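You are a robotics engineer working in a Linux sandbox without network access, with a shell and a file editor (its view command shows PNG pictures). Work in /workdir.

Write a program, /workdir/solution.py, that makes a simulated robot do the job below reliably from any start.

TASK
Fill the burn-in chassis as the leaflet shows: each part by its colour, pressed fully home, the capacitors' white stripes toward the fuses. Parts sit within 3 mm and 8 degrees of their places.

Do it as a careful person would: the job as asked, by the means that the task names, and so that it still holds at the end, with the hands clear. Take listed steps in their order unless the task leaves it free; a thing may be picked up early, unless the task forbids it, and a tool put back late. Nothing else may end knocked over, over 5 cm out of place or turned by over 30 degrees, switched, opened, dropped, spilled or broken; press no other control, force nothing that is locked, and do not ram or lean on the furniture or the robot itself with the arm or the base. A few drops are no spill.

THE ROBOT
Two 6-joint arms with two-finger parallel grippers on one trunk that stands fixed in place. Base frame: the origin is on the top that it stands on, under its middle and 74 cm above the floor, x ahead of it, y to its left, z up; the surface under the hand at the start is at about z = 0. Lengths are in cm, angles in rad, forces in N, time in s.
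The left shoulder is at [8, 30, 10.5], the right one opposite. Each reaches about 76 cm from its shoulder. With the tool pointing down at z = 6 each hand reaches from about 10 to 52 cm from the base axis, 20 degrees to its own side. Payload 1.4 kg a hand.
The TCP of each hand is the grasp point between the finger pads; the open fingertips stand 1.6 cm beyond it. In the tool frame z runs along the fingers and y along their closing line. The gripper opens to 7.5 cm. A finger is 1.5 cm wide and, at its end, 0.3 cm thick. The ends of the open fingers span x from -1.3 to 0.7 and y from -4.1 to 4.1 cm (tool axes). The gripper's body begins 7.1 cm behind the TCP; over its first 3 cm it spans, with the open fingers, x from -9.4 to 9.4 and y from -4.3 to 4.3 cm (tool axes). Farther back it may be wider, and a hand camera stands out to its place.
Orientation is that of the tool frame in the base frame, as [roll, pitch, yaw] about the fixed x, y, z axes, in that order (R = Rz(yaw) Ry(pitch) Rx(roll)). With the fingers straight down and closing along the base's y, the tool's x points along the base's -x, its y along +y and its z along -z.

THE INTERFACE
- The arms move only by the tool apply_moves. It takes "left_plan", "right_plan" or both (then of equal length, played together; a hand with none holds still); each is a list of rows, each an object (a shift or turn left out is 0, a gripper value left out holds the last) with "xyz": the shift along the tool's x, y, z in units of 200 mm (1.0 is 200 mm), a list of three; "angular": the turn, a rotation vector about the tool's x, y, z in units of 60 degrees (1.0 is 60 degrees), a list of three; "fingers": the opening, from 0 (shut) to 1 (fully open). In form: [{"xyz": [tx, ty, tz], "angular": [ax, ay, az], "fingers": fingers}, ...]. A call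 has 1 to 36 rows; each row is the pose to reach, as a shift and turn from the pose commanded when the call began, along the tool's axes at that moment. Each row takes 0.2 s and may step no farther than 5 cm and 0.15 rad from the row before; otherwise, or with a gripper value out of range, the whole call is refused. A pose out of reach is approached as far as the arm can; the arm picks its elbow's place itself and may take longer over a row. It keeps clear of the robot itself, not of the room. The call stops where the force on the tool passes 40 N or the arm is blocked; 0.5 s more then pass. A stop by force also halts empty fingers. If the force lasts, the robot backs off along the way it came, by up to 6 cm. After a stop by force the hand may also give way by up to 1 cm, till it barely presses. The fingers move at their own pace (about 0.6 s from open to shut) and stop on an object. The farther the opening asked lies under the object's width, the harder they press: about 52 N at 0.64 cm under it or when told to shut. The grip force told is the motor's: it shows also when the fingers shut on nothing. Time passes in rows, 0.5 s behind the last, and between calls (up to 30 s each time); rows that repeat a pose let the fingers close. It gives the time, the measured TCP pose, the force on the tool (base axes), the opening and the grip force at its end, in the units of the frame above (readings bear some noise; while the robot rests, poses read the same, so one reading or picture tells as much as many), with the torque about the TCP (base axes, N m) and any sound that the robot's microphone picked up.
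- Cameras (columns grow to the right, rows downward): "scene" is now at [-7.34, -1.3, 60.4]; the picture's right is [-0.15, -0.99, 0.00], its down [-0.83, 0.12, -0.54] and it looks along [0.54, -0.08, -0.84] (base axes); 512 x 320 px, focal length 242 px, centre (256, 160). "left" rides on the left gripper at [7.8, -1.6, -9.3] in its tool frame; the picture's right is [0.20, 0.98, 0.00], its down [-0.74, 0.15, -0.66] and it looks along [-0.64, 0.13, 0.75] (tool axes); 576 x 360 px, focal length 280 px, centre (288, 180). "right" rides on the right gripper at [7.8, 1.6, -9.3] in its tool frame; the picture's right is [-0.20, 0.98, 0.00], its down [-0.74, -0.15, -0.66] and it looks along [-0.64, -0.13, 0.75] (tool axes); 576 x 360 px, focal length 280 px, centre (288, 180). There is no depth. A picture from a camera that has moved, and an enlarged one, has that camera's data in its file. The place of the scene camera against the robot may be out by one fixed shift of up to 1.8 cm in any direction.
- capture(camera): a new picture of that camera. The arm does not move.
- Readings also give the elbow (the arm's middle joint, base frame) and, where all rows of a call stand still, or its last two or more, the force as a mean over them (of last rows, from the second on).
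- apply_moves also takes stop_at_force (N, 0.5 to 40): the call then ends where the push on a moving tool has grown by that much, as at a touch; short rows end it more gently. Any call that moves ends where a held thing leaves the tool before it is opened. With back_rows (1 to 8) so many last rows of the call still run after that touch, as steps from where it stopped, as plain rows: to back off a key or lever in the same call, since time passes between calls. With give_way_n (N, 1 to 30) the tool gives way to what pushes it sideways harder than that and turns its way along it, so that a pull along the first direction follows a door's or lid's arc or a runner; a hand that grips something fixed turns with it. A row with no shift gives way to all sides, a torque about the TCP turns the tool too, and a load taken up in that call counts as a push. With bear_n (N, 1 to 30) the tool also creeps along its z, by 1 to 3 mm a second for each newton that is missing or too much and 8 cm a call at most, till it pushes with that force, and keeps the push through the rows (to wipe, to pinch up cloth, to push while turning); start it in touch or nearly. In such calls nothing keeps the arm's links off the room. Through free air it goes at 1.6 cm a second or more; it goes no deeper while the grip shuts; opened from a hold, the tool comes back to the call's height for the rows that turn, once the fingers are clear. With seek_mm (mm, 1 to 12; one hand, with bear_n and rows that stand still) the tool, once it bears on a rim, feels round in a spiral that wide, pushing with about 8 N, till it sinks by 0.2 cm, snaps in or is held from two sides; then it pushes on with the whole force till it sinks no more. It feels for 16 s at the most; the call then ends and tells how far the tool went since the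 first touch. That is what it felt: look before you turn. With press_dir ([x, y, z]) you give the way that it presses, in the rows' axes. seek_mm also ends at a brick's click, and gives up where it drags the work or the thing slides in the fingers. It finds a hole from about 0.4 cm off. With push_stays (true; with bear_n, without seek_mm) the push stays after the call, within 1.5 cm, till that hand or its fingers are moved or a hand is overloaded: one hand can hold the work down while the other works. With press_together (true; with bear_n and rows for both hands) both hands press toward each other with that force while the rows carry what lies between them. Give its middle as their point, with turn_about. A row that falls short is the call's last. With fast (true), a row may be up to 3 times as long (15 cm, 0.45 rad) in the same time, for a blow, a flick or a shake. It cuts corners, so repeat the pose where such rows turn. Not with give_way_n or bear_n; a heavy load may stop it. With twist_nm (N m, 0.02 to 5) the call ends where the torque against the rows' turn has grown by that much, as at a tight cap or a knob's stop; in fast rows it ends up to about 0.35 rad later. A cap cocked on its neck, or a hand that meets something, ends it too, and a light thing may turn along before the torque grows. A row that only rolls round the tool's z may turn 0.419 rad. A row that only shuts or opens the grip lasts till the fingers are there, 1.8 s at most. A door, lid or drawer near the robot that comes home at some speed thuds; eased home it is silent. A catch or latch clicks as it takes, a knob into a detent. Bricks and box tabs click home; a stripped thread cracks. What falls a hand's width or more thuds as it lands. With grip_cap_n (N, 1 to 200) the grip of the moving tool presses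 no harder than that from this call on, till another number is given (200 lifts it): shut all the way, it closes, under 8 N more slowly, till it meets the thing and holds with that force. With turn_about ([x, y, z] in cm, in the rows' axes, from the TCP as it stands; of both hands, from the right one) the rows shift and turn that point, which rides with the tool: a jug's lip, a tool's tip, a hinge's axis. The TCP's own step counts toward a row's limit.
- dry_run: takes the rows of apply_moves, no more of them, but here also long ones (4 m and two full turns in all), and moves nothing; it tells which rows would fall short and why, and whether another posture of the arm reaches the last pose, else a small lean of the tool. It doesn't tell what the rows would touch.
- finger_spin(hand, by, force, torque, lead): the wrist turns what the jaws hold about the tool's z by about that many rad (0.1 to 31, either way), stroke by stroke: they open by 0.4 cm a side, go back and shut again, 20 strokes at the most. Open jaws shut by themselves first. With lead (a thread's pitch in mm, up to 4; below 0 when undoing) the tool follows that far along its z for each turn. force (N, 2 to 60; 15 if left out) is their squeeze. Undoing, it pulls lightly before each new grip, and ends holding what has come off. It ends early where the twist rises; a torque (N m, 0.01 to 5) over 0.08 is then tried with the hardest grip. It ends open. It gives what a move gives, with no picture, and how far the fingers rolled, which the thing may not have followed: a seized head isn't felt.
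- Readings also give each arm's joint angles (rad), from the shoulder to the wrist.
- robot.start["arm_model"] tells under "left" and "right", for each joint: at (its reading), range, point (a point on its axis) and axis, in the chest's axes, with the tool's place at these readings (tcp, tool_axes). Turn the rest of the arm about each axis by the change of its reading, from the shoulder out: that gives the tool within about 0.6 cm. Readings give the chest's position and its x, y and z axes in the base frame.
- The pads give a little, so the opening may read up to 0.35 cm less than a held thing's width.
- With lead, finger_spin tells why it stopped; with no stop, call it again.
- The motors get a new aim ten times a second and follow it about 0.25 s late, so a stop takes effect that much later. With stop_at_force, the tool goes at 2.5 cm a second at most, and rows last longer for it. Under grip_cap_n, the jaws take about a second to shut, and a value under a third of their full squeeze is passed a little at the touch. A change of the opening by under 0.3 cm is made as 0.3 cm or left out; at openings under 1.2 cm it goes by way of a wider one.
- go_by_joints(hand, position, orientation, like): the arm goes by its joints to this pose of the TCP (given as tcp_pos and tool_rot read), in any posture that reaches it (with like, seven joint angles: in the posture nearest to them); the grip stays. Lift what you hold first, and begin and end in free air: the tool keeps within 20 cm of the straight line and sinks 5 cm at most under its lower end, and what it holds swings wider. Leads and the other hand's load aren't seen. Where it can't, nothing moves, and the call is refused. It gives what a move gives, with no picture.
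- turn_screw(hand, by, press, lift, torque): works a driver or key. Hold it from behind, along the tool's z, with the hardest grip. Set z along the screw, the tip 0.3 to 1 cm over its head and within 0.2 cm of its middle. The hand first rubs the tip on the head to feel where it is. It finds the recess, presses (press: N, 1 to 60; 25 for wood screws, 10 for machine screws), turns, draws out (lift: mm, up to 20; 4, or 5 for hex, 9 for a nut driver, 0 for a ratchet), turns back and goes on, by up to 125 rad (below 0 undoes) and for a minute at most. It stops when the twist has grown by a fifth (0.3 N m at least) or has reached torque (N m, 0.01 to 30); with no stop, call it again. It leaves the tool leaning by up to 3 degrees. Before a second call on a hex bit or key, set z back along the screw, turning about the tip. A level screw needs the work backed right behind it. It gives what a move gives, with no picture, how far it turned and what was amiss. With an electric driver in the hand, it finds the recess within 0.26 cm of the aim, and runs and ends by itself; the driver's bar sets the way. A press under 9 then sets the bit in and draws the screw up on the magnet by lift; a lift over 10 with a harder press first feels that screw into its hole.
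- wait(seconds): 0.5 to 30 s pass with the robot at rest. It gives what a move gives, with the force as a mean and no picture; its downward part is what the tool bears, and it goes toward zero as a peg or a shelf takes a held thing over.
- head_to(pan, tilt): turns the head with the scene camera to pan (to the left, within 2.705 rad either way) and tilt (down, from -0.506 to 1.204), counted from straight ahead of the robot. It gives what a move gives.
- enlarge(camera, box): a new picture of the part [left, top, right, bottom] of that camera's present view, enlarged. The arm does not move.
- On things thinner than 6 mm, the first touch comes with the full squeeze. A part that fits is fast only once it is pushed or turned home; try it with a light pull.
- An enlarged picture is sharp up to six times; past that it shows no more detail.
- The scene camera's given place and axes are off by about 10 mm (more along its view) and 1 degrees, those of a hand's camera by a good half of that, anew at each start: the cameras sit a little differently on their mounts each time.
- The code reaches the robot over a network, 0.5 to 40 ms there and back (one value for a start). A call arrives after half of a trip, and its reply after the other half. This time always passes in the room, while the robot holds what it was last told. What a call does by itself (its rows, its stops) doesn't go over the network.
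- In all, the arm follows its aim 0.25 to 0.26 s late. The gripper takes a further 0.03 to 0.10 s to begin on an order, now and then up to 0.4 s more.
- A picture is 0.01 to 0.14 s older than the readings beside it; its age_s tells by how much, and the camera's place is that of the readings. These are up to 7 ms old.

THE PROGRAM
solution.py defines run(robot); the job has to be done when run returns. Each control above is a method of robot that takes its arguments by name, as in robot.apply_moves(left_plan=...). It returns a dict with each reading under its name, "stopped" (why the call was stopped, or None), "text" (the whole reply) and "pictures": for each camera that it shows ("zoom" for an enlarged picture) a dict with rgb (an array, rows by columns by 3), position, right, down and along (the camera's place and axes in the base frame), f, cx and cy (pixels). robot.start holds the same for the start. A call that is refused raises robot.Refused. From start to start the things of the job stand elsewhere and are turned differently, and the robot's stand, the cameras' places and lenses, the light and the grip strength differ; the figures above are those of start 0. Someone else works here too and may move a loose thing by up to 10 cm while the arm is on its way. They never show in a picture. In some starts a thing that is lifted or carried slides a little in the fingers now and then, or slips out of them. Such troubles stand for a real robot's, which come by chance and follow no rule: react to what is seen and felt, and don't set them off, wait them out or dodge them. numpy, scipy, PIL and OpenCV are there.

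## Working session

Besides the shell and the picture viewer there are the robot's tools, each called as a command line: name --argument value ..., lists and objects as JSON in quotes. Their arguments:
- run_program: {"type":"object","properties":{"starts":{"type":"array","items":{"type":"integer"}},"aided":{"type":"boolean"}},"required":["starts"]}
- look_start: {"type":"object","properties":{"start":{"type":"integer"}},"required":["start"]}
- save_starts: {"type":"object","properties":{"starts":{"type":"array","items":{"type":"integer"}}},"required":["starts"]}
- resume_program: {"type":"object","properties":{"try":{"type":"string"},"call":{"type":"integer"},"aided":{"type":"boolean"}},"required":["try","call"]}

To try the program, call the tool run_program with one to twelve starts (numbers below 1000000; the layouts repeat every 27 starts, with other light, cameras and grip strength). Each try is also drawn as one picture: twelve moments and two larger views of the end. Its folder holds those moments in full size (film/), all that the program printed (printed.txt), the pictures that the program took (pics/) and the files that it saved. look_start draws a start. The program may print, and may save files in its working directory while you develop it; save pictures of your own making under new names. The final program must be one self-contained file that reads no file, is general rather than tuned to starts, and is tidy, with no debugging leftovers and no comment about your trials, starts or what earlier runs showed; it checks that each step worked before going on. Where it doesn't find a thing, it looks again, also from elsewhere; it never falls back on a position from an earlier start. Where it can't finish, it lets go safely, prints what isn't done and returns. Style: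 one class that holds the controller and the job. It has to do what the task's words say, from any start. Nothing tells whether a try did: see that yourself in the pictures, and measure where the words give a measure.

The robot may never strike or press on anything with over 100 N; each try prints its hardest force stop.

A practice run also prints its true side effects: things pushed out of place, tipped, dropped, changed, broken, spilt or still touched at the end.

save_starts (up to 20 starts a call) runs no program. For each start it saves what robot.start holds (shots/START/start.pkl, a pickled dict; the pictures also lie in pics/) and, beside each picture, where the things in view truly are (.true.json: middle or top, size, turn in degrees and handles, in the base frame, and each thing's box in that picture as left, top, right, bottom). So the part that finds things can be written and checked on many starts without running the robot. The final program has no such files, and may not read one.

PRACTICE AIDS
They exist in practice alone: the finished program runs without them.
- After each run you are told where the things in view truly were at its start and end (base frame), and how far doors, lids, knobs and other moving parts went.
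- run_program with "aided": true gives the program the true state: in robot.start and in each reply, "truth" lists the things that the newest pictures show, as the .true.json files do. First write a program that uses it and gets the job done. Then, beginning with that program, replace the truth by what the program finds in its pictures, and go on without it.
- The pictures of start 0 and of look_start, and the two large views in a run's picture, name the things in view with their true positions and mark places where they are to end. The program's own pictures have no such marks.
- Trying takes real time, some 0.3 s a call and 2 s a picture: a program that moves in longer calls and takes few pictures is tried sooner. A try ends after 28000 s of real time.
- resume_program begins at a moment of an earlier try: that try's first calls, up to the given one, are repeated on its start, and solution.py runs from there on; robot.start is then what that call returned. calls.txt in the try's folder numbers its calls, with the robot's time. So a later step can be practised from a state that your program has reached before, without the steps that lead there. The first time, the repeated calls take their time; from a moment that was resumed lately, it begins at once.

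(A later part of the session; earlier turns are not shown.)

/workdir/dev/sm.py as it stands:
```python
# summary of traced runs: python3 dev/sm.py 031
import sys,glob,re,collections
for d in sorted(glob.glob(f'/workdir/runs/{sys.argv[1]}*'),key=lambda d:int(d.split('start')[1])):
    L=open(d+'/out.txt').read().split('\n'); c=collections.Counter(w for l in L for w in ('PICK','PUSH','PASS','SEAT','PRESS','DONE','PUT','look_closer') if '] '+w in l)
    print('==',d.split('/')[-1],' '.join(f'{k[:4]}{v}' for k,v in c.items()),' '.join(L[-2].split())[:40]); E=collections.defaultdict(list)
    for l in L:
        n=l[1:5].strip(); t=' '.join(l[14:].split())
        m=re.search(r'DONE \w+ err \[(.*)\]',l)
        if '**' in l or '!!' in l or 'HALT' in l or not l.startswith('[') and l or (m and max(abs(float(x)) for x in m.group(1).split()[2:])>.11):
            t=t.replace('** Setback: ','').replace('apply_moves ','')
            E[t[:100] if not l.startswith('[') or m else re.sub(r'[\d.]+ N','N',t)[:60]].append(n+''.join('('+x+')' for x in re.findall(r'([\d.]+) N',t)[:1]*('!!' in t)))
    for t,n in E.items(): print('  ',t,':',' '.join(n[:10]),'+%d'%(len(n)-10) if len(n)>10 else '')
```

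run_program --starts '[174,162,164,154,155,156,157,159]' --aided true

```text
start 174: the program ran to its end; ended at 1987 s after 1596 calls; force stops 0; side effects: none; picture: runs/053_start174/film.png
truly, at the start (base frame, cm): blue plug-in capacitor middle [41.5, 1.7, 2.1], turned 178.0 degrees; brown plug-in capacitor middle [45.4, 12.8, 2.1], turned -104.0 degrees; brown plug-in capacitor middle [50.8, -29.2, 2.1], turned 155.0 degrees; blue plug-in capacitor middle [48.3, -44.4, 2.1], turned -89.0 degrees; orange plug-in relay middle [56.3, 1.9, 1.3], turned -88.0 degrees; orange plug-in relay middle [38.7, 18.4, 2.1], turned -143.0 degrees; orange plug-in relay middle [38.5, -35.0, 3.6], turned -90.0 degrees; red shorting link middle [33.9, -35.2, 1.4], turned 175.0 degrees; red shorting link middle [36.2, -50.2, 1.4], turned 104.0 degrees; yellow blade fuse middle [30.5, -35.0, 3.1], turned -90.0 degrees; blue blade fuse middle [24.3, -2.1, 1.3], turned -104.0 degrees; yellow blade fuse middle [23.7, 8.8, 1.3], turned -29.0 degrees; blue blade fuse middle [18.8, 4.2, 0.7], turned 103.0 degrees; burn-in chassis middle [37.5, -16.0, 2.5], turned -90.0 degrees; burn-in kit board middle [36.5, -16.0, 1.3], turned -90.0 degrees; burn-in leaflet middle [63.5, -23.0, 13.3], turned -90.0 degrees
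truly, at the end (base frame, cm): blue plug-in capacitor middle [42.7, -21.4, 5.8], turned -90.0 degrees; brown plug-in capacitor middle [42.7, -16.0, 5.8], turned -90.0 degrees; brown plug-in capacitor middle [42.7, -10.6, 5.8], turned -90.0 degrees; blue plug-in capacitor middle [42.7, -5.2, 5.8], turned -90.0 degrees; orange plug-in relay middle [37.3, -18.7, 5.2], turned -90.0 degrees; orange plug-in relay middle [37.3, -13.3, 5.2], turned -90.0 degrees; orange plug-in relay middle [37.3, -7.9, 5.2], turned -90.0 degrees; red shorting link middle [37.3, -26.8, 4.7], turned 90.0 degrees; red shorting link middle [42.7, -26.8, 4.7], turned -90.0 degrees; yellow blade fuse middle [32.1, -5.2, 4.7], turned -90.0 degrees; blue blade fuse middle [32.1, -21.4, 4.7], turned 90.0 degrees; yellow blade fuse middle [32.1, -16.0, 4.7], turned -90.0 degrees; blue blade fuse middle [32.1, -10.6, 4.8], turned 90.0 degrees

start 162: the program ran to its end; ended at 1508 s after 1164 calls; force stops 0; side effects: none; picture: runs/053_start162/film.png
truly, at the start (base frame, cm): blue plug-in capacitor middle [41.9, 12.6, 2.1], turned 155.0 degrees; brown plug-in capacitor middle [42.6, 25.7, 2.1], turned 135.0 degrees; brown plug-in capacitor middle [43.1, -26.2, 2.1], turned 7.0 degrees; blue plug-in capacitor middle [43.0, -36.1, 2.1], turned 147.0 degrees; orange plug-in relay middle [38.5, 13.0, 3.6], turned -90.0 degrees; orange plug-in relay middle [51.0, 20.1, 2.1], turned -89.0 degrees; orange plug-in relay middle [38.5, -25.0, 3.6], turned -90.0 degrees; red shorting link middle [53.5, -37.7, 1.2], turned 73.0 degrees; red shorting link middle [30.5, -31.5, 3.1], turned -90.0 degrees; yellow blade fuse middle [30.5, -25.0, 3.1], turned -90.0 degrees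; blue blade fuse middle [32.0, 9.8, 2.0], turned -179.0 degrees; yellow blade fuse middle [31.3, 26.7, 1.3], turned -123.0 degrees; blue blade fuse middle [26.9, 21.0, 1.3], turned 152.0 degrees; burn-in chassis middle [37.5, -6.0, 2.5], turned -90.0 degrees; burn-in kit board middle [36.5, -6.0, 1.3], turned -90.0 degrees; burn-in leaflet middle [63.5, -13.0, 13.3], turned -90.0 degrees
truly, at the end (base frame, cm): blue plug-in capacitor middle [42.7, -11.4, 5.8], turned -90.0 degrees; brown plug-in capacitor middle [42.7, -0.6, 5.8], turned -90.0 degrees; brown plug-in capacitor middle [42.7, -6.0, 5.8], turned -90.0 degrees; blue plug-in capacitor middle [42.7, 4.8, 5.8], turned -90.0 degrees; orange plug-in relay middle [37.3, 2.1, 5.2], turned -89.0 degrees; orange plug-in relay middle [37.3, -8.7, 5.2], turned -90.0 degrees; orange plug-in relay middle [37.3, -3.3, 5.2], turned -90.0 degrees; red shorting link middle [37.3, -16.8, 4.7], turned 90.0 degrees; red shorting link middle [42.7, -16.8, 4.7], turned 90.0 degrees; yellow blade fuse middle [32.1, 4.8, 4.7], turned 90.0 degrees; blue blade fuse middle [32.1, -0.6, 4.7], turned -90.0 degrees; yellow blade fuse middle [32.1, -6.0, 4.7], turned -90.0 degrees; blue blade fuse middle [32.1, -11.4, 4.7], turned 90.0 degrees; burn-in chassis middle [37.5, -6.0, 2.5], turned -90.0 degrees; burn-in kit board middle [36.5, -6.0, 1.3], turned -90.0 degrees

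start 164: the program ran to its end; ended at 1815 s after 1404 calls; force stops 0; side effects: none; picture: runs/053_start164/film.png
truly, at the start (base frame, cm): blue plug-in capacitor middle [54.3, 11.7, 1.3], turned -76.0 degrees; brown plug-in capacitor middle [56.0, 21.4, 1.2], turned -14.0 degrees; brown plug-in capacitor middle [50.4, -25.9, 2.0], turned -35.0 degrees; blue plug-in capacitor middle [41.4, -29.7, 2.0], turned -168.0 degrees; orange plug-in relay middle [50.5, 2.7, 2.1], turned -36.0 degrees; orange plug-in relay middle [37.8, 28.0, 2.1], turned 14.0 degrees; orange plug-in relay middle [50.2, -20.4, 2.1], turned 143.0 degrees; red shorting link middle [47.2, -35.3, 1.4], turned 4.0 degrees; red shorting link middle [35.5, -36.6, 1.4], turned -95.0 degrees; yellow blade fuse middle [30.5, -25.0, 3.1], turned -90.0 degrees; blue blade fuse middle [30.5, 13.0, 3.1], turned -90.0 degrees; yellow blade fuse middle [30.4, 26.8, 1.3], turned -27.0 degrees; blue blade fuse middle [24.7, 17.5, 1.3], turned 13.0 degrees; burn-in chassis middle [37.5, -6.0, 2.5], turned -90.0 degrees; burn-in kit board middle [36.5, -6.0, 1.3], turned -90.0 degrees; burn-in leaflet middle [63.5, -13.0, 13.3], turned -90.0 degrees
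truly, at the end (base frame, cm): blue plug-in capacitor middle [42.7, 4.8, 5.8], turned -90.0 degrees; brown plug-in capacitor middle [42.7, -0.6, 5.8], turned -90.0 degrees; brown plug-in capacitor middle [42.7, -6.0, 5.8], turned -90.0 degrees; blue plug-in capacitor middle [42.8, -11.4, 5.8], turned -90.0 degrees; orange plug-in relay middle [37.3, -8.7, 5.2], turned -89.0 degrees; orange plug-in relay middle [37.3, 2.1, 5.2], turned 91.0 degrees; orange plug-in relay middle [37.3, -3.3, 5.2], turned 90.0 degrees; red shorting link middle [42.7, -16.8, 4.7], turned 90.0 degrees; red shorting link middle [37.3, -16.8, 4.7], turned -90.0 degrees; yellow blade fuse middle [32.1, 4.8, 4.7], turned -90.0 degrees; blue blade fuse middle [32.1, -0.6, 4.7], turned -90.0 degrees; yellow blade fuse middle [32.1, -6.0, 4.7], turned 90.0 degrees; blue blade fuse middle [32.1, -11.4, 4.7], turned 90.0 degrees; burn-in chassis middle [37.5, -6.0, 2.5], turned -90.0 degrees; burn-in kit board middle [36.5, -6.0, 1.3], turned -90.0 degrees

start 154: the program ran to its end; ended at 1877 s after 1446 calls; force stops 0; side effects: none; picture: runs/053_start154/film.png
truly, at the start (base frame, cm): blue plug-in capacitor middle [51.1, 4.8, 2.0], turned -74.0 degrees; brown plug-in capacitor middle [38.5, 9.2, 4.2], turned 34.0 degrees; brown plug-in capacitor middle [50.2, -34.0, 2.4], turned 0.0 degrees; blue plug-in capacitor middle [43.4, -48.7, 2.1], turned -156.0 degrees; orange plug-in relay middle [49.7, -3.8, 2.1], turned -167.0 degrees; orange plug-in relay middle [37.5, 16.7, 2.1], turned -48.0 degrees; orange plug-in relay middle [41.8, -34.5, 2.1], turned 0.0 degrees; red shorting link middle [35.3, -33.0, 1.4], turned 176.0 degrees; yellow blade fuse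 middle [30.5, -35.0, 3.1], turned -90.0 degrees; blue blade fuse middle [26.9, 6.4, 1.3], turned -15.0 degrees; yellow blade fuse middle [22.9, 10.8, 1.3], turned -111.0 degrees; blue blade fuse middle [19.1, -2.0, 0.8], turned 137.0 degrees; burn-in chassis middle [37.5, -16.0, 2.5], turned -90.0 degrees; burn-in kit board middle [36.5, -16.0, 1.3], turned -90.0 degrees; burn-in leaflet middle [63.5, -23.0, 13.3], turned -90.0 degrees
truly, at the end (base frame, cm): blue plug-in capacitor middle [42.7, -5.2, 5.8], turned -90.0 degrees; brown plug-in capacitor middle [42.7, -10.6, 5.8], turned -90.0 degrees; brown plug-in capacitor middle [42.7, -16.0, 5.8], turned -90.0 degrees; blue plug-in capacitor middle [42.7, -21.4, 5.8], turned -90.0 degrees; orange plug-in relay middle [37.3, -13.3, 5.2], turned 91.0 degrees; orange plug-in relay middle [37.3, -7.9, 5.2], turned 90.0 degrees; orange plug-in relay middle [37.3, -18.7, 5.2], turned -90.0 degrees; red shorting link middle [37.3, -26.8, 4.7], turned 90.0 degrees; red shorting link middle [42.7, -26.8, 4.7], turned -89.0 degrees; yellow blade fuse middle [32.1, -5.3, 4.7], turned 90.0 degrees; blue blade fuse middle [32.1, -21.5, 4.7], turned 90.0 degrees; yellow blade fuse middle [32.1, -16.0, 4.7], turned -90.0 degrees; blue blade fuse middle [32.1, -10.6, 4.7], turned 90.0 degrees

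start 155: the program ran to its end; ended at 1421 s after 1088 calls; force stops 0; side effects: none; picture: runs/053_start155/film.png
truly, at the start (base frame, cm): blue plug-in capacitor middle [49.3, 3.6, 2.1], turned -43.0 degrees; brown plug-in capacitor middle [43.7, 16.3, 2.4], turned -154.0 degrees; brown plug-in capacitor middle [46.5, -25.0, 4.2], turned 0.0 degrees; blue plug-in capacitor middle [48.7, -36.9, 2.1], turned -130.0 degrees; orange plug-in relay middle [50.3, -3.2, 2.1], turned 13.0 degrees; orange plug-in relay middle [50.7, 16.5, 2.1], turned -179.0 degrees; orange plug-in relay middle [50.3, -15.4, 2.1], turned 106.0 degrees; red shorting link middle [42.2, -36.2, 1.4], turned 145.0 degrees; red shorting link middle [35.1, -35.9, 1.4], turned -98.0 degrees; yellow blade fuse middle [30.5, -25.0, 3.1], turned -90.0 degrees; blue blade fuse middle [30.5, 13.0, 3.1], turned -90.0 degrees; yellow blade fuse middle [30.5, 19.5, 3.1], turned -90.0 degrees; blue blade fuse middle [21.3, 8.3, 1.3], turned 112.0 degrees; burn-in chassis middle [37.5, -6.0, 2.5], turned -90.0 degrees; burn-in kit board middle [36.5, -6.0, 1.3], turned -90.0 degrees; burn-in leaflet middle [63.5, -13.0, 13.3], turned -90.0 degrees
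truly, at the end (base frame, cm): blue plug-in capacitor middle [42.7, -11.4, 5.8], turned -90.0 degrees; brown plug-in capacitor middle [42.7, -6.0, 5.8], turned -90.0 degrees; brown plug-in capacitor middle [42.7, -0.6, 5.8], turned -90.0 degrees; blue plug-in capacitor middle [42.7, 4.8, 5.8], turned -90.0 degrees; orange plug-in relay middle [37.3, -8.7, 5.2], turned 90.0 degrees; orange plug-in relay middle [37.3, -3.3, 5.2], turned -91.0 degrees; orange plug-in relay middle [37.3, 2.1, 5.2], turned 90.0 degrees; red shorting link middle [42.7, -16.8, 4.7], turned 90.0 degrees; red shorting link middle [37.3, -16.8, 4.7], turned -90.0 degrees; yellow blade fuse middle [32.1, -6.0, 4.7], turned 90.0 degrees; blue blade fuse middle [32.1, -0.6, 4.7], turned -90.0 degrees; yellow blade fuse middle [32.1, 4.8, 4.7], turned 90.0 degrees; blue blade fuse middle [32.1, -11.5, 4.8], turned 90.0 degrees; burn-in chassis middle [37.5, -6.0, 2.5], turned -90.0 degrees; burn-in kit board middle [36.5, -6.0, 1.3], turned -90.0 degrees

start 156: the program ran to its end; ended at 1614 s after 1139 calls; force stops 0; side effects: none; picture: runs/053_start156/film.png
truly, at the start (base frame, cm): blue plug-in capacitor middle [42.8, 9.7, 2.1], turned 136.0 degrees; brown plug-in capacitor middle [45.1, 17.8, 2.2], turned 175.0 degrees; brown plug-in capacitor middle [49.1, -21.3, 2.1], turned -173.0 degrees; blue plug-in capacitor middle [42.6, -36.1, 2.1], turned 150.0 degrees; orange plug-in relay middle [38.5, 8.0, 3.6], turned -90.0 degrees; orange plug-in relay middle [35.9, 20.3, 2.1], turned 66.0 degrees; orange plug-in relay middle [50.2, -28.8, 2.1], turned -174.0 degrees; red shorting link middle [50.4, -34.1, 1.4], turned -70.0 degrees; red shorting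 link middle [36.8, -42.8, 1.4], turned 121.0 degrees; yellow blade fuse middle [30.5, -30.0, 3.1], turned -90.0 degrees; blue blade fuse middle [31.7, 10.0, 3.1], turned -11.0 degrees; yellow blade fuse middle [30.5, 19.4, 1.3], turned 145.0 degrees; blue blade fuse middle [15.9, 1.5, 0.5], turned 172.0 degrees; burn-in chassis middle [37.5, -11.0, 2.5], turned -90.0 degrees; burn-in kit board middle [36.5, -11.0, 1.3], turned -90.0 degrees; burn-in leaflet middle [63.5, -18.0, 13.3], turned -90.0 degrees
truly, at the end (base frame, cm): blue plug-in capacitor middle [42.7, -0.2, 5.8], turned -90.0 degrees; brown plug-in capacitor middle [42.7, -5.6, 5.8], turned -90.0 degrees; brown plug-in capacitor middle [42.7, -11.0, 5.8], turned -90.0 degrees; blue plug-in capacitor middle [42.7, -16.4, 5.8], turned -90.0 degrees; orange plug-in relay middle [37.3, -2.9, 5.2], turned -89.0 degrees; orange plug-in relay middle [37.3, -8.3, 5.2], turned 90.0 degrees; orange plug-in relay middle [37.3, -13.7, 5.2], turned -89.0 degrees; red shorting link middle [37.3, -21.8, 4.7], turned -90.0 degrees; red shorting link middle [42.7, -21.8, 4.7], turned -90.0 degrees; yellow blade fuse middle [32.1, -0.2, 4.7], turned 90.0 degrees; blue blade fuse middle [32.1, -16.4, 4.7], turned -90.0 degrees; yellow blade fuse middle [32.1, -11.0, 4.7], turned -90.0 degrees; blue blade fuse middle [32.1, -5.6, 4.7], turned -90.0 degrees

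start 157: the program ran to its end; ended at 1492 s after 1069 calls; force stops 0; side effects: none; picture: runs/053_start157/film.png
truly, at the start (base frame, cm): blue plug-in capacitor middle [46.5, 3.0, 4.2], turned -90.0 degrees; brown plug-in capacitor middle [40.4, 14.6, 2.1], turned 118.0 degrees; brown plug-in capacitor middle [42.7, -35.7, 2.0], turned 171.0 degrees; blue plug-in capacitor middle [49.9, -39.3, 2.1], turned 16.0 degrees; orange plug-in relay middle [42.6, 5.9, 2.1], turned -179.0 degrees; orange plug-in relay middle [36.0, 18.7, 2.1], turned 143.0 degrees; orange plug-in relay middle [35.3, -37.6, 2.1], turned -169.0 degrees; red shorting link middle [46.5, -46.7, 1.4], turned 136.0 degrees; red shorting link middle [30.5, -41.5, 3.1], turned -90.0 degrees; yellow blade fuse middle [30.5, -35.0, 3.1], turned -90.0 degrees; blue blade fuse middle [26.5, 7.6, 1.3], turned 169.0 degrees; yellow blade fuse middle [25.0, 17.1, 1.3], turned -23.0 degrees; blue blade fuse middle [19.6, -1.0, 1.0], turned -29.0 degrees; burn-in chassis middle [37.5, -16.0, 2.5], turned -90.0 degrees; burn-in kit board middle [36.5, -16.0, 1.3], turned -90.0 degrees; burn-in leaflet middle [63.5, -23.0, 13.3], turned -90.0 degrees
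truly, at the end (base frame, cm): blue plug-in capacitor middle [42.7, -5.2, 5.8], turned -90.0 degrees; brown plug-in capacitor middle [42.7, -10.6, 5.8], turned -90.0 degrees; brown plug-in capacitor middle [42.7, -16.0, 5.8], turned -90.0 degrees; blue plug-in capacitor middle [42.7, -21.4, 5.8], turned -90.0 degrees; orange plug-in relay middle [37.3, -13.3, 5.2], turned 89.0 degrees; orange plug-in relay middle [37.3, -7.9, 5.2], turned -91.0 degrees; orange plug-in relay middle [37.3, -18.7, 5.2], turned -90.0 degrees; red shorting link middle [37.3, -26.8, 4.7], turned -90.0 degrees; red shorting link middle [42.7, -26.8, 4.7], turned -90.0 degrees; yellow blade fuse middle [32.1, -5.2, 4.7], turned -90.0 degrees; blue blade fuse middle [32.1, -21.4, 4.7], turned 90.0 degrees; yellow blade fuse middle [32.1, -16.0, 4.7], turned -90.0 degrees; blue blade fuse middle [32.1, -10.6, 4.7], turned 90.0 degrees

start 159: the program ran to its end; ended at 3015 s after 1892 calls; force stops 0; side effects: none; picture: runs/053_start159/film.png
truly, at the start (base frame, cm): blue plug-in capacitor middle [46.5, 3.0, 4.2], turned -90.0 degrees; brown plug-in capacitor middle [41.0, 14.1, 2.1], turned 178.0 degrees; brown plug-in capacitor middle [53.2, -32.6, 1.9], turned -180.0 degrees; blue plug-in capacitor middle [49.7, -42.4, 2.0], turned 156.0 degrees; orange plug-in relay middle [55.5, 6.4, 1.3], turned 78.0 degrees; orange plug-in relay middle [51.1, 8.0, 2.1], turned 11.0 degrees; orange plug-in relay middle [42.8, -34.0, 2.1], turned -1.0 degrees; red shorting link middle [37.6, -46.0, 1.4], turned 142.0 degrees; red shorting link middle [30.5, -41.5, 3.1], turned -90.0 degrees; yellow blade fuse middle [30.5, -35.0, 3.1], turned -90.0 degrees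; blue blade fuse middle [30.4, 6.3, 2.0], turned -1.0 degrees; yellow blade fuse middle [31.3, 14.0, 1.3], turned -178.0 degrees; blue blade fuse middle [11.9, 5.6, 0.5], turned 102.0 degrees
truly, at the end (base frame, cm): blue plug-in capacitor middle [42.7, -5.3, 5.8], turned -90.0 degrees; brown plug-in capacitor middle [42.7, -10.7, 5.8], turned -90.0 degrees; brown plug-in capacitor middle [55.2, -34.9, 1.2], turned 4.0 degrees; blue plug-in capacitor middle [42.6, -21.5, 5.8], turned -90.0 degrees; orange plug-in relay middle [37.3, -13.4, 5.2], turned 90.0 degrees; orange plug-in relay middle [37.3, -8.0, 5.2], turned 89.0 degrees; orange plug-in relay middle [37.3, -18.8, 5.2], turned 90.0 degrees; red shorting link middle [37.3, -26.9, 4.7], turned 91.0 degrees; red shorting link middle [42.7, -26.9, 4.7], turned 90.0 degrees; yellow blade fuse middle [32.1, -5.3, 4.7], turned 90.0 degrees; blue blade fuse middle [32.1, -10.6, 4.7], turned -90.0 degrees; yellow blade fuse middle [32.1, -16.1, 4.7], turned 90.0 degrees; blue blade fuse middle [32.1, -21.5, 4.7], turned 90.0 degrees
```

```bash
cd /workdir; python3 dev/sm.py 053; grep -n -E "PICK|PUSH|\*\*" runs/053_start159/out.txt | cut -c1-220 | head -120
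```

```text
== 053_start154 PICK17 PASS18 SEAT13 PRES13 DONE13 PUT1 PUSH4 [1446 1876.7] cpu 125
   no grip was found that seats the part : 271 
   the fingers did not get round the part : 783 
   the part does not lie as it seemed to : 811 992 
   ** All parts are home. : 1446 
== 053_start155 PICK14 PASS14 SEAT13 PRES14 DONE13 PUT1 [1088 1420.7] cpu 88
   the part has slid in the fingers : 280 
   the part is not seen in the fingers : 566 
   no grip was found that seats the part : 648 
   ** All parts are home. : 1088 
== 053_start156 PICK15 PASS17 SEAT13 PRES14 DONE13 PUSH2 PUT1 [1139 1613.3] cpu 106
   the part does not lie as it seemed to : 566 
   no grip was found that seats the part : 605 
   ** All parts are home. : 1139 
== 053_start157 PICK15 SEAT13 PRES13 DONE13 PASS13 PUSH3 PUT1 [1069 1491.1] cpu 100
   the fingers did not close on the part : 698 
   no grip was found that seats the part : 724 
   ** All parts are home. : 1069 
== 053_start159 PICK34 SEAT12 PRES13 DONE12 PASS18 PUSH19 PUT2 [1892 3014.1] cpu 368
   the part does not lie as it seemed to : 264 426 536 578 
   the fingers did not close on the part : 458 552 603 622 641 665 745 764 1748 
   a part is no longer where it was : 678 775 
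   the part looks different from each side : 726 1578 1594 1624 
   the fingers did not get to the part : 806 
   the part has slid in the fingers : 1189 
   no grip was found that seats the part : 1198 
   the part is stuck : 1404 1463 
   the fingers did not get round the part : 1651 1668 1685 1702 
   ** Not done: C3 : 1892 
== 053_start162 PICK16 PASS11 SEAT13 PRES13 DONE13 PUSH2 PUT1 [1164 1507.6] cpu 96
   the fingers did not get round the part : 641 658 
   no grip was found that seats the part : 698 
   a part is no longer where it was : 1081 
   ** All parts are home. : 1164 
== 053_start164 PICK18 PASS15 SEAT13 PRES13 DONE13 PUSH8 [1404 1815.0] cpu 166
   the part does not lie as it seemed to : 548 603 
   the fingers did not get round the part : 825 842 876 
   ** All parts are home. : 1404 
== 053_start174 PICK17 PASS16 SEAT14 PRES15 DONE13 PUSH4 [1596 1986.6] cpu 133
   a part is no longer where it was : 75 
   !! stopped in row 7 (left hand): the held thing left the too : 182 
   stopped in row 7 (left hand): the held thing left the tool;  : 184 
   the part does not lie as it seemed to : 693 702 
   the pins do not find their holes : 1468 
   ** All parts are home. : 1596 
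3:[  73  106.5] PICK C1 left blue [ 9.54 19.1   4.15] cost 3.03  lean -75 roll 180 at [0.86 0.   0.87] tilt 23 open 4.1
37:[ 140  193.1] PICK C2 left brown [ 3.66 30.59  1.99] cost 1.97  lean -90 roll -60 at [0.89 0.   1.1 ] tilt 2 open 4.1
73:[ 217  288.7] PUSH right brown [ 15.93 -16.29   1.68] [-0.7   5.56  0.  ] cost 7.53 open 0.0 dip 0.0 tilt 32
76:[ 232  309.7] PUSH right brown [ 15.87 -11.4    1.7 ] [-0.32 -2.58  0.  ] cost 7.61 open 0.0 dip 0.0 tilt 17
79:[ 247  339.8] PUSH right brown [ 15.8  -17.97   1.97] [-0.95  7.54  0.  ] cost 5.97 open 0.0 dip 0.0 tilt 17
82:[ 262  368.5] PICK C3 right brown [ 15.72 -13.97   1.84] cost 4.54  lean  75 roll-165 at [0.86 0.   1.83] tilt 32 open 3.1
84:[ 264  377.2] ** Setback: the part does not lie as it seemed to
86:[ 271  384.4] PUSH right blue [ 12.49 -26.12   2.01] [-1.78 -5.31  0.  ] cost 2.97 open 0.0 dip 0.0 tilt 14
89:[ 286  410.1] PICK C4 right blue [ 10.67 -30.73   2.32] cost 3.04  lean  90 roll 105 at [0.89 0.   0.8 ] tilt 1 open 4.1
142:[ 394  550.3] PUSH right brown [ 16.03 -14.27   1.7 ] [-0.51 -4.07  0.  ] cost 8.53 open 0.0 dip 0.0 tilt 32
145:[ 409  576.3] PUSH right brown [ 15.83 -12.13   1.71] [-0.32  2.58  0.  ] cost 8.00 open 0.0 dip 0.0 tilt 32
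148:[ 424  605.4] PICK C3 right brown [ 15.85 -14.51   1.66] cost 8.89 TIGHT lean  90 roll-105 at [0.89 0.   1.6 ] tilt 22 open 3.1
150:[ 426  614.4] ** Setback: the part does not lie as it seemed to
152:[ 433  622.3] PUSH right brown [ 16.17 -15.05   1.7 ] [-0.06 -2.6   0.  ] cost 11.07 open 0.0 dip 0.0 tilt 17
155:[ 449  650.1] PICK C3 right brown [ 15.75 -16.81   1.78] cost 8.65 TIGHT lean -90 roll  90 at [-0.89  0.    1.6 ] tilt 26 open 3.1
157:[ 458  666.4] ** Setback: the fingers did not close on the part
160:[ 467  673.8] PUSH right brown [ 16.11 -16.86   2.09] [-2.14 -9.36  0.  ] cost 9.39 open 0.0 dip 0.0 tilt 32
163:[ 484  715.8] PUSH right brown [ 16.25 -16.69   2.16] [-4.85  6.74  0.  ] cost 9.87 open 1.7 dip 1.4 tilt 29
166:[ 502  765.0] PUSH right brown [ 16.07 -16.64   2.12] [-2.14 -9.36  0.  ] cost 9.65 open 0.0 dip 0.0 tilt 32
169:[ 517  803.5] PUSH right brown [ 16.13 -16.67   2.08] [ -2.69 -11.8    0.  ] cost 11.67 open 0.0 dip 0.0 tilt 32
172:[ 534  849.8] PICK C3 right brown [ 15.57 -17.91   2.03] cost 7.27  lean  75 roll -75 at [0.86 0.   1.83] tilt 23 open 3.1
174:[ 536  857.9] ** Setback: the part does not lie as it seemed to
176:[ 543  865.3] PICK C3 right brown [ 16.25 -18.5    1.78] cost 10.80 TIGHT lean  90 roll-105 at [0.89 0.   1.6 ] tilt 26 open 3.1
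178:[ 552  880.8] ** Setback: the fingers did not close on the part
181:[ 561  889.4] PUSH right brown [ 16.11 -18.89   2.01] [-4.24  9.39  0.  ] cost 9.28 open 1.5 dip 1.4 tilt 29
184:[ 576  922.1] PICK C3 right brown [ 16.07 -17.92   2.13] cost 10.54  lean  75 roll-135 at [0.  0.  1.6] tilt 39 open 3.1
186:[ 578  930.1] ** Setback: the part does not lie as it seemed to
188:[ 587  941.9] PICK C3 right brown [ 16.43 -18.46   2.33] cost 11.36 TIGHT lean  90 roll -75 at [0.  0.  1.6] tilt 40 open 3.1
192:[ 603  979.0] ** Setback: the fingers did not close on the part
195:[ 612  988.1] PICK C3 right brown [ 16.61 -18.17   2.06] cost 13.97 TIGHT lean 105 roll -75 at [0.86 0.   1.22] tilt 45 open 3.1
197:[ 622 1006.0] ** Setback: the fingers did not close on the part
200:[ 631 1015.3] PICK C3 right brown [ 16.55 -20.05   2.53] cost 7.57  lean  75 roll  60 at [-0.86  0.    1.37] tilt 45 open 3.1
202:[ 641 1031.0] ** Setback: the fingers did not close on the part
205:[ 650 1038.0] PICK C3 right brown [ 16.64 -18.64   3.08] cost 6.96  lean  75 roll  60 at [0.   0.   1.45] tilt 44 open 3.1
209:[ 665 1071.5] ** Setback: the fingers did not close on the part
212:[ 674 1078.4] PICK C3 right brown [ 16.65 -18.33   2.98] cost 8.59  lean  75 roll  60 at [0.   0.   1.45] tilt 44 open 3.1
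214:[ 678 1088.5] ** Setback: a part is no longer where it was
216:[ 686 1093.8] PUSH right brown [ 16.48 -17.75   2.52] [-6.08  5.65  0.  ] cost 16.38 open 0.0 dip 1.4 tilt 29
219:[ 701 1130.4] PUSH right brown [ 16.49 -17.73   2.63] [-5.49  6.22  0.  ] cost 17.25 open 0.0 dip 1.4 tilt 17
222:[ 718 1173.5] PICK C3 right brown [ 16.59 -17.79   2.5 ] cost 16.24  lean -90 roll  90 at [-0.89  0.    1.45] tilt 51 open 3.1
226:[ 726 1200.0] ** Setback: the part looks different from each side
228:[ 734 1207.8] PICK C3 right brown [ 16.6  -17.63   3.12] cost 10.76  lean  90 roll -60 at [0.89 0.   1.45] tilt 45 open 3.5
231:[ 745 1234.5] ** Setback: the fingers did not close on the part
234:[ 754 1241.5] PICK C3 right brown [ 16.59 -18.11   2.98] cost 11.47  lean 105 roll  60 at [0.86 0.   1.22] tilt 46 open 3.1
236:[ 764 1258.0] ** Setback: the fingers did not close on the part
239:[ 773 1265.4] PICK C3 right brown [ 16.52 -17.32   3.2 ] cost 13.16  lean  90 roll -60 at [0.  0.  1.3] tilt 41 open 3.1
240:[ 775 1273.2] ** Setback: a part is no longer where it was
242:[ 784 1282.0] PUSH right brown [ 16.5  -17.75   2.61] [-6.08  5.65  0.  ] cost 20.63 open 0.0 dip 1.4 tilt 14
245:[ 799 1316.3] PUSH right brown [ 16.43 -17.75   2.46] [-2.01  5.97  0.  ] cost 19.11 open 1.4 dip 1.4 tilt 14
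247:[ 806 1349.7] ** Setback: the fingers did not get to the part
249:[ 816 1359.2] PICK K1 left orange [13.71 23.36  2.19] cost 1.76  lean 120 roll 180 at [-0.58  0.    1.79] tilt 33 open 3.8
286:[ 891 1454.0] PICK K2 left orange [18.55 22.31  1.41] cost 1.41  lean 120 roll   0 at [-0.58  0.    1.94] tilt 29 open 4.4
336:[ 994 1571.3] PUSH right orange [  5.39 -18.52   2.15] [ -0.38 -15.3    0.  ] cost 3.35 open 1.2 dip 1.4 tilt 0
339:[1010 1599.7] PICK K3 right orange [  5.29 -20.58   2.4 ] cost 3.64  lean  75 roll -90 at [0.65 0.   1.77] tilt 12 open 3.6
386:[1108 1722.2] PICK J1 right red [ -7.09 -25.3    4.21] cost 0.05  lean   0 roll  90 at [0.   0.   1.68] tilt 2 open 2.8
416:[1175 1797.8] PICK J2 right red [  0.47 -29.24   1.65] cost 1.46  lean  45 roll 180 at [0.  0.  1.3] tilt 40 open 4.7
425:[1189 1820.9] ** Setback: the part has slid in the fingers
429:[1198 1841.6] ** Setback: no grip was found that seats the part
431:[1207 1850.3] PICK J2 left red [-12.65   4.38   1.48] cost 1.43  lean-105 roll   0 at [0.56 0.   1.25] tilt 12 open 4.7
462:[1272 1943.2] PICK F1 right yellow [ -7.05 -18.87   3.99] cost 0.30  lean   0 roll -90 at [0.  0.  1.1] tilt 2 open 2.6
499:[1354 2038.3] PICK F2 left blue [-6.98 21.88  2.35] cost 1.46  lean  45 roll 180 at [0.  0.  1.3] tilt 10 open 4.6
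539:[1404 2201.9] ** Setback: the part is stuck
541:[1415 2210.0] PICK F2 left blue [-6.78 21.9   2.17] cost 1.96  lean  45 roll 180 at [0.36 0.   1.16] tilt 6 open 4.6
581:[1463 2369.4] ** Setback: the part is stuck
583:[1473 2376.4] PUSH left blue [-7.04 21.83  2.6 ] [-14.58   0.73   0.  ] cost 4.41 open 0.0 dip 0.0 tilt 0
586:[1489 2405.3] PICK F2 left blue [-14.86  23.8    1.36] cost 2.37  lean -90 roll   0 at [0.5 0.  1.3] tilt 8 open 3.6
625:[1568 2500.4] PICK F3 left yellow [-6.17 30.62  1.32] cost 2.34  lean -90 roll 180 at [0.  0.  1.3] tilt 3 open 4.6
629:[1578 2527.4] ** Setback: the part looks different from each side
631:[1586 2532.9] PICK F3 left yellow [-6.32 30.54  1.43] cost 2.64  lean  45 roll 180 at [0.   0.   1.45] tilt 39 open 4.6
635:[1594 2555.0] ** Setback: the part looks different from each side
637:[1601 2560.1] PUSH left yellow [-6.35 30.6   1.53] [5.16 2.18 0.  ] cost 1.37 open 1.7 dip 0.0 tilt 14
640:[1617 2586.3] PICK F3 left yellow [-12.1   29.5    2.47] cost 12.20  lean -75 roll -90 at [-0.49  0.    1.58] tilt 17 open 2.6
644:[1624 2606.6] ** Setback: the part looks different from each side
646:[1631 2610.9] PICK F4 right blue [-24.94  21.71   0.31] cost 5.23  lean  75 roll 180 at [0.  0.  1.6] tilt 15 open 4.6
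656:[1651 2645.3] ** Setback: the fingers did not get round the part
665:[1668 2676.7] ** Setback: the fingers did not get round the part
674:[1685 2707.1] ** Setback: the fingers did not get round the part
683:[1702 2737.8] ** Setback: the fingers did not get round the part
687:[1723 2773.4] PICK F3 left yellow [-11.6   29.7    1.32] cost 2.95  lean  45 roll 180 at [0.  0.  1.6] tilt 40 open 4.6
698:[1748 2817.9] ** Setback: the fingers did not close on the part
728:[1805 2893.4] PICK F4 right blue [-13.91   5.46   1.52] cost 1.51  lean  45 roll   0 at [0.  0.  1.3] tilt 36 open 4.6
768:[1892 3014.1] ** Not done: C3
```

```bash
cd /workdir; cp solution.py /tmp/sol_traced.py; printf 'def run(robot):\n    raise SystemError("clock check")\n' > solution.py; ls runs/053_start159 | head -30; ls runs/053_start159/pics | wc -l; cat dev/t44.py; sed -n 66,90p runs/053_start159/out.txt | cut -c1-250
```

```text
calls.txt
end.pkl
film
film.png
out.txt
pics
printed.txt
s1010.pkl
s1022.pkl
s1036.pkl
s1049.pkl
s1096.pkl
s1108.pkl
s1120.pkl
s1163.pkl
s1175.pkl
s1187.pkl
s1189.pkl
s1192.pkl
s1198.pkl
s1207.pkl
s1220.pkl
s1235.pkl
s1261.pkl
s1272.pkl
s128.pkl
s1285.pkl
s1331.pkl
s1343.pkl
s1354.pkl
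1300
exec(open('/workdir/dev/lib.py').read())
# montage of pictures at calls: run n1 n2 ...
run=sys.argv[1]; I=_index(run); ims=[]
for n in sys.argv[2:]:
    k=min(I,key=lambda m:abs(m-int(n))); im=cv2.resize(cv2.imread(I[k]),(576,360)); cv2.putText(im,str(k),(5,25),0,.8,(255,0,255),2); ims.append(im)
while len(ims)%3: ims.append(ims[0]*0)
cv2.imwrite('/tmp/a.png',np.vstack([np.hstack(ims[i:i+3]) for i in range(0,len(ims),3)]))
[ 201  271.2]       F [-2.5 -2.2 30.1]
[ 205  275.5] PRESS C2
[ 208  277.9]   proud 0.09 lean 1.3 right tilt 9 err [ 0.1   0.   -0.06]
[ 212  282.5]   press (np.float64(22.0), np.float64(36.0))
[ 214  286.3]       F [-0.3 -0.7 32.8]
[ 217  288.7]   proud 0.09 lean 1.2 right tilt 9 err [ 0.1   0.   -0.06]
[ 217  288.7] DONE C2 err [ 0.1   0.   -0.06]
[ 217  288.7] PUSH right brown [ 15.93 -16.29   1.68] [-0.7   5.56  0.  ] cost 7.53 open 0.0 dip 0.0 tilt 32
[ 219  293.4]   located brown capacitor [ 15.88 -16.39   1.77] [ 0.01 -1.   -0.03] m 0.89 err [ 0.18 -0.22 -0.05]
[ 232  309.7] survey 11
[ 232  309.7] PUSH right brown [ 15.87 -11.4    1.7 ] [-0.32 -2.58  0.  ] cost 7.61 open 0.0 dip 0.0 tilt 17
[ 234  317.4]   located brown capacitor [ 15.82 -11.39   1.96] [-0. -1. -0.] m 0.90 err [ 0.12 -0.02  0.15]
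[ 247  339.8] survey 11
[ 247  339.8] PUSH right brown [ 15.8  -17.97   1.97] [-0.95  7.54  0.  ] cost 5.97 open 0.0 dip 0.0 tilt 17
[ 249  349.7]   located brown capacitor [ 15.88 -18.2    1.9 ] [ 0.01 -1.   -0.02] m 0.84 err [ 0.08 -0.13  0.19]
[ 262  368.5] survey 11
[ 262  368.5] PICK C3 right brown [ 15.72 -13.97   1.84] cost 4.54  lean  75 roll-165 at [0.86 0.   1.83] tilt 32 open 3.1
[ 264  377.2]   located brown capacitor [ 16.03 -14.27   1.7 ] [-0.01 -1.    0.01] m 0.82 err [ 0.03 -0.1   0.21]
[ 264  377.2] ** Setback: the part does not lie as it seemed to
[ 271  384.4] survey 11
[ 271  384.4] PUSH right blue [ 12.49 -26.12   2.01] [-1.78 -5.31  0.  ] cost 2.97 open 0.0 dip 0.0 tilt 14
[ 273  392.4]   located blue capacitor [ 12.33 -26.06   2.17] [-0.4  -0.92  0.03] m 1.04 err [-0.04 -0.06  0.18]
[ 286  410.1] survey 11
[ 286  410.1] PICK C4 right blue [ 10.67 -30.73   2.32] cost 3.04  lean  90 roll 105 at [0.89 0.   0.8 ] tilt 1 open 4.1
[ 288  418.1]   located blue capacitor [ 10.77 -31.12   2.25] [-0.26 -0.97 -0.01] m 1.12 err [-0.04 -0.23  0.24]
```

resume_program --try "053_start159" --call 1

```text
start 159: the program crashed; ended at 1 s after 0 calls; force stops 0; side effects: none; picture: runs/054_start159/film.png
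truly, at the start (base frame, cm): blue plug-in capacitor middle [46.5, 3.0, 4.2], turned -90.0 degrees; brown plug-in capacitor middle [41.0, 14.1, 2.1], turned 178.0 degrees; brown plug-in capacitor middle [53.2, -32.6, 1.9], turned -180.0 degrees; blue plug-in capacitor middle [49.7, -42.4, 2.0], turned 156.0 degrees; orange plug-in relay middle [55.5, 6.4, 1.3], turned 78.0 degrees; orange plug-in relay middle [51.1, 8.0, 2.1], turned 11.0 degrees; orange plug-in relay middle [42.8, -34.0, 2.1], turned -1.0 degrees; red shorting link middle [37.6, -46.0, 1.4], turned 142.0 degrees; red shorting link middle [30.5, -41.5, 3.1], turned -90.0 degrees; yellow blade fuse middle [30.5, -35.0, 3.1], turned -90.0 degrees; blue blade fuse middle [30.4, 6.3, 2.0], turned -1.0 degrees; yellow blade fuse middle [31.3, 14.0, 1.3], turned -178.0 degrees; blue blade fuse middle [11.9, 5.6, 0.5], turned 102.0 degrees
truly, at the end (base frame, cm): blue plug-in capacitor middle [46.5, 3.0, 4.2], turned -90.0 degrees; brown plug-in capacitor middle [41.0, 14.1, 2.1], turned 178.0 degrees; brown plug-in capacitor middle [53.2, -32.6, 1.9], turned -180.0 degrees; blue plug-in capacitor middle [49.7, -42.4, 2.0], turned 156.0 degrees; orange plug-in relay middle [55.5, 6.4, 1.3], turned 78.0 degrees; orange plug-in relay middle [51.1, 8.0, 2.1], turned 11.0 degrees; orange plug-in relay middle [42.8, -34.0, 2.1], turned -1.0 degrees; red shorting link middle [37.6, -46.0, 1.4], turned 142.0 degrees; red shorting link middle [30.5, -41.5, 3.1], turned -90.0 degrees; yellow blade fuse middle [30.5, -35.0, 3.1], turned -90.0 degrees; blue blade fuse middle [30.4, 6.3, 2.0], turned -1.0 degrees; yellow blade fuse middle [31.3, 14.0, 1.3], turned -178.0 degrees; blue blade fuse middle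 [11.9, 5.6, 0.5], turned 102.0 degrees
Traceback (most recent call last):
  File "solution.py", line 2, in run
    raise SystemError("clock check")
SystemError: clock check
```

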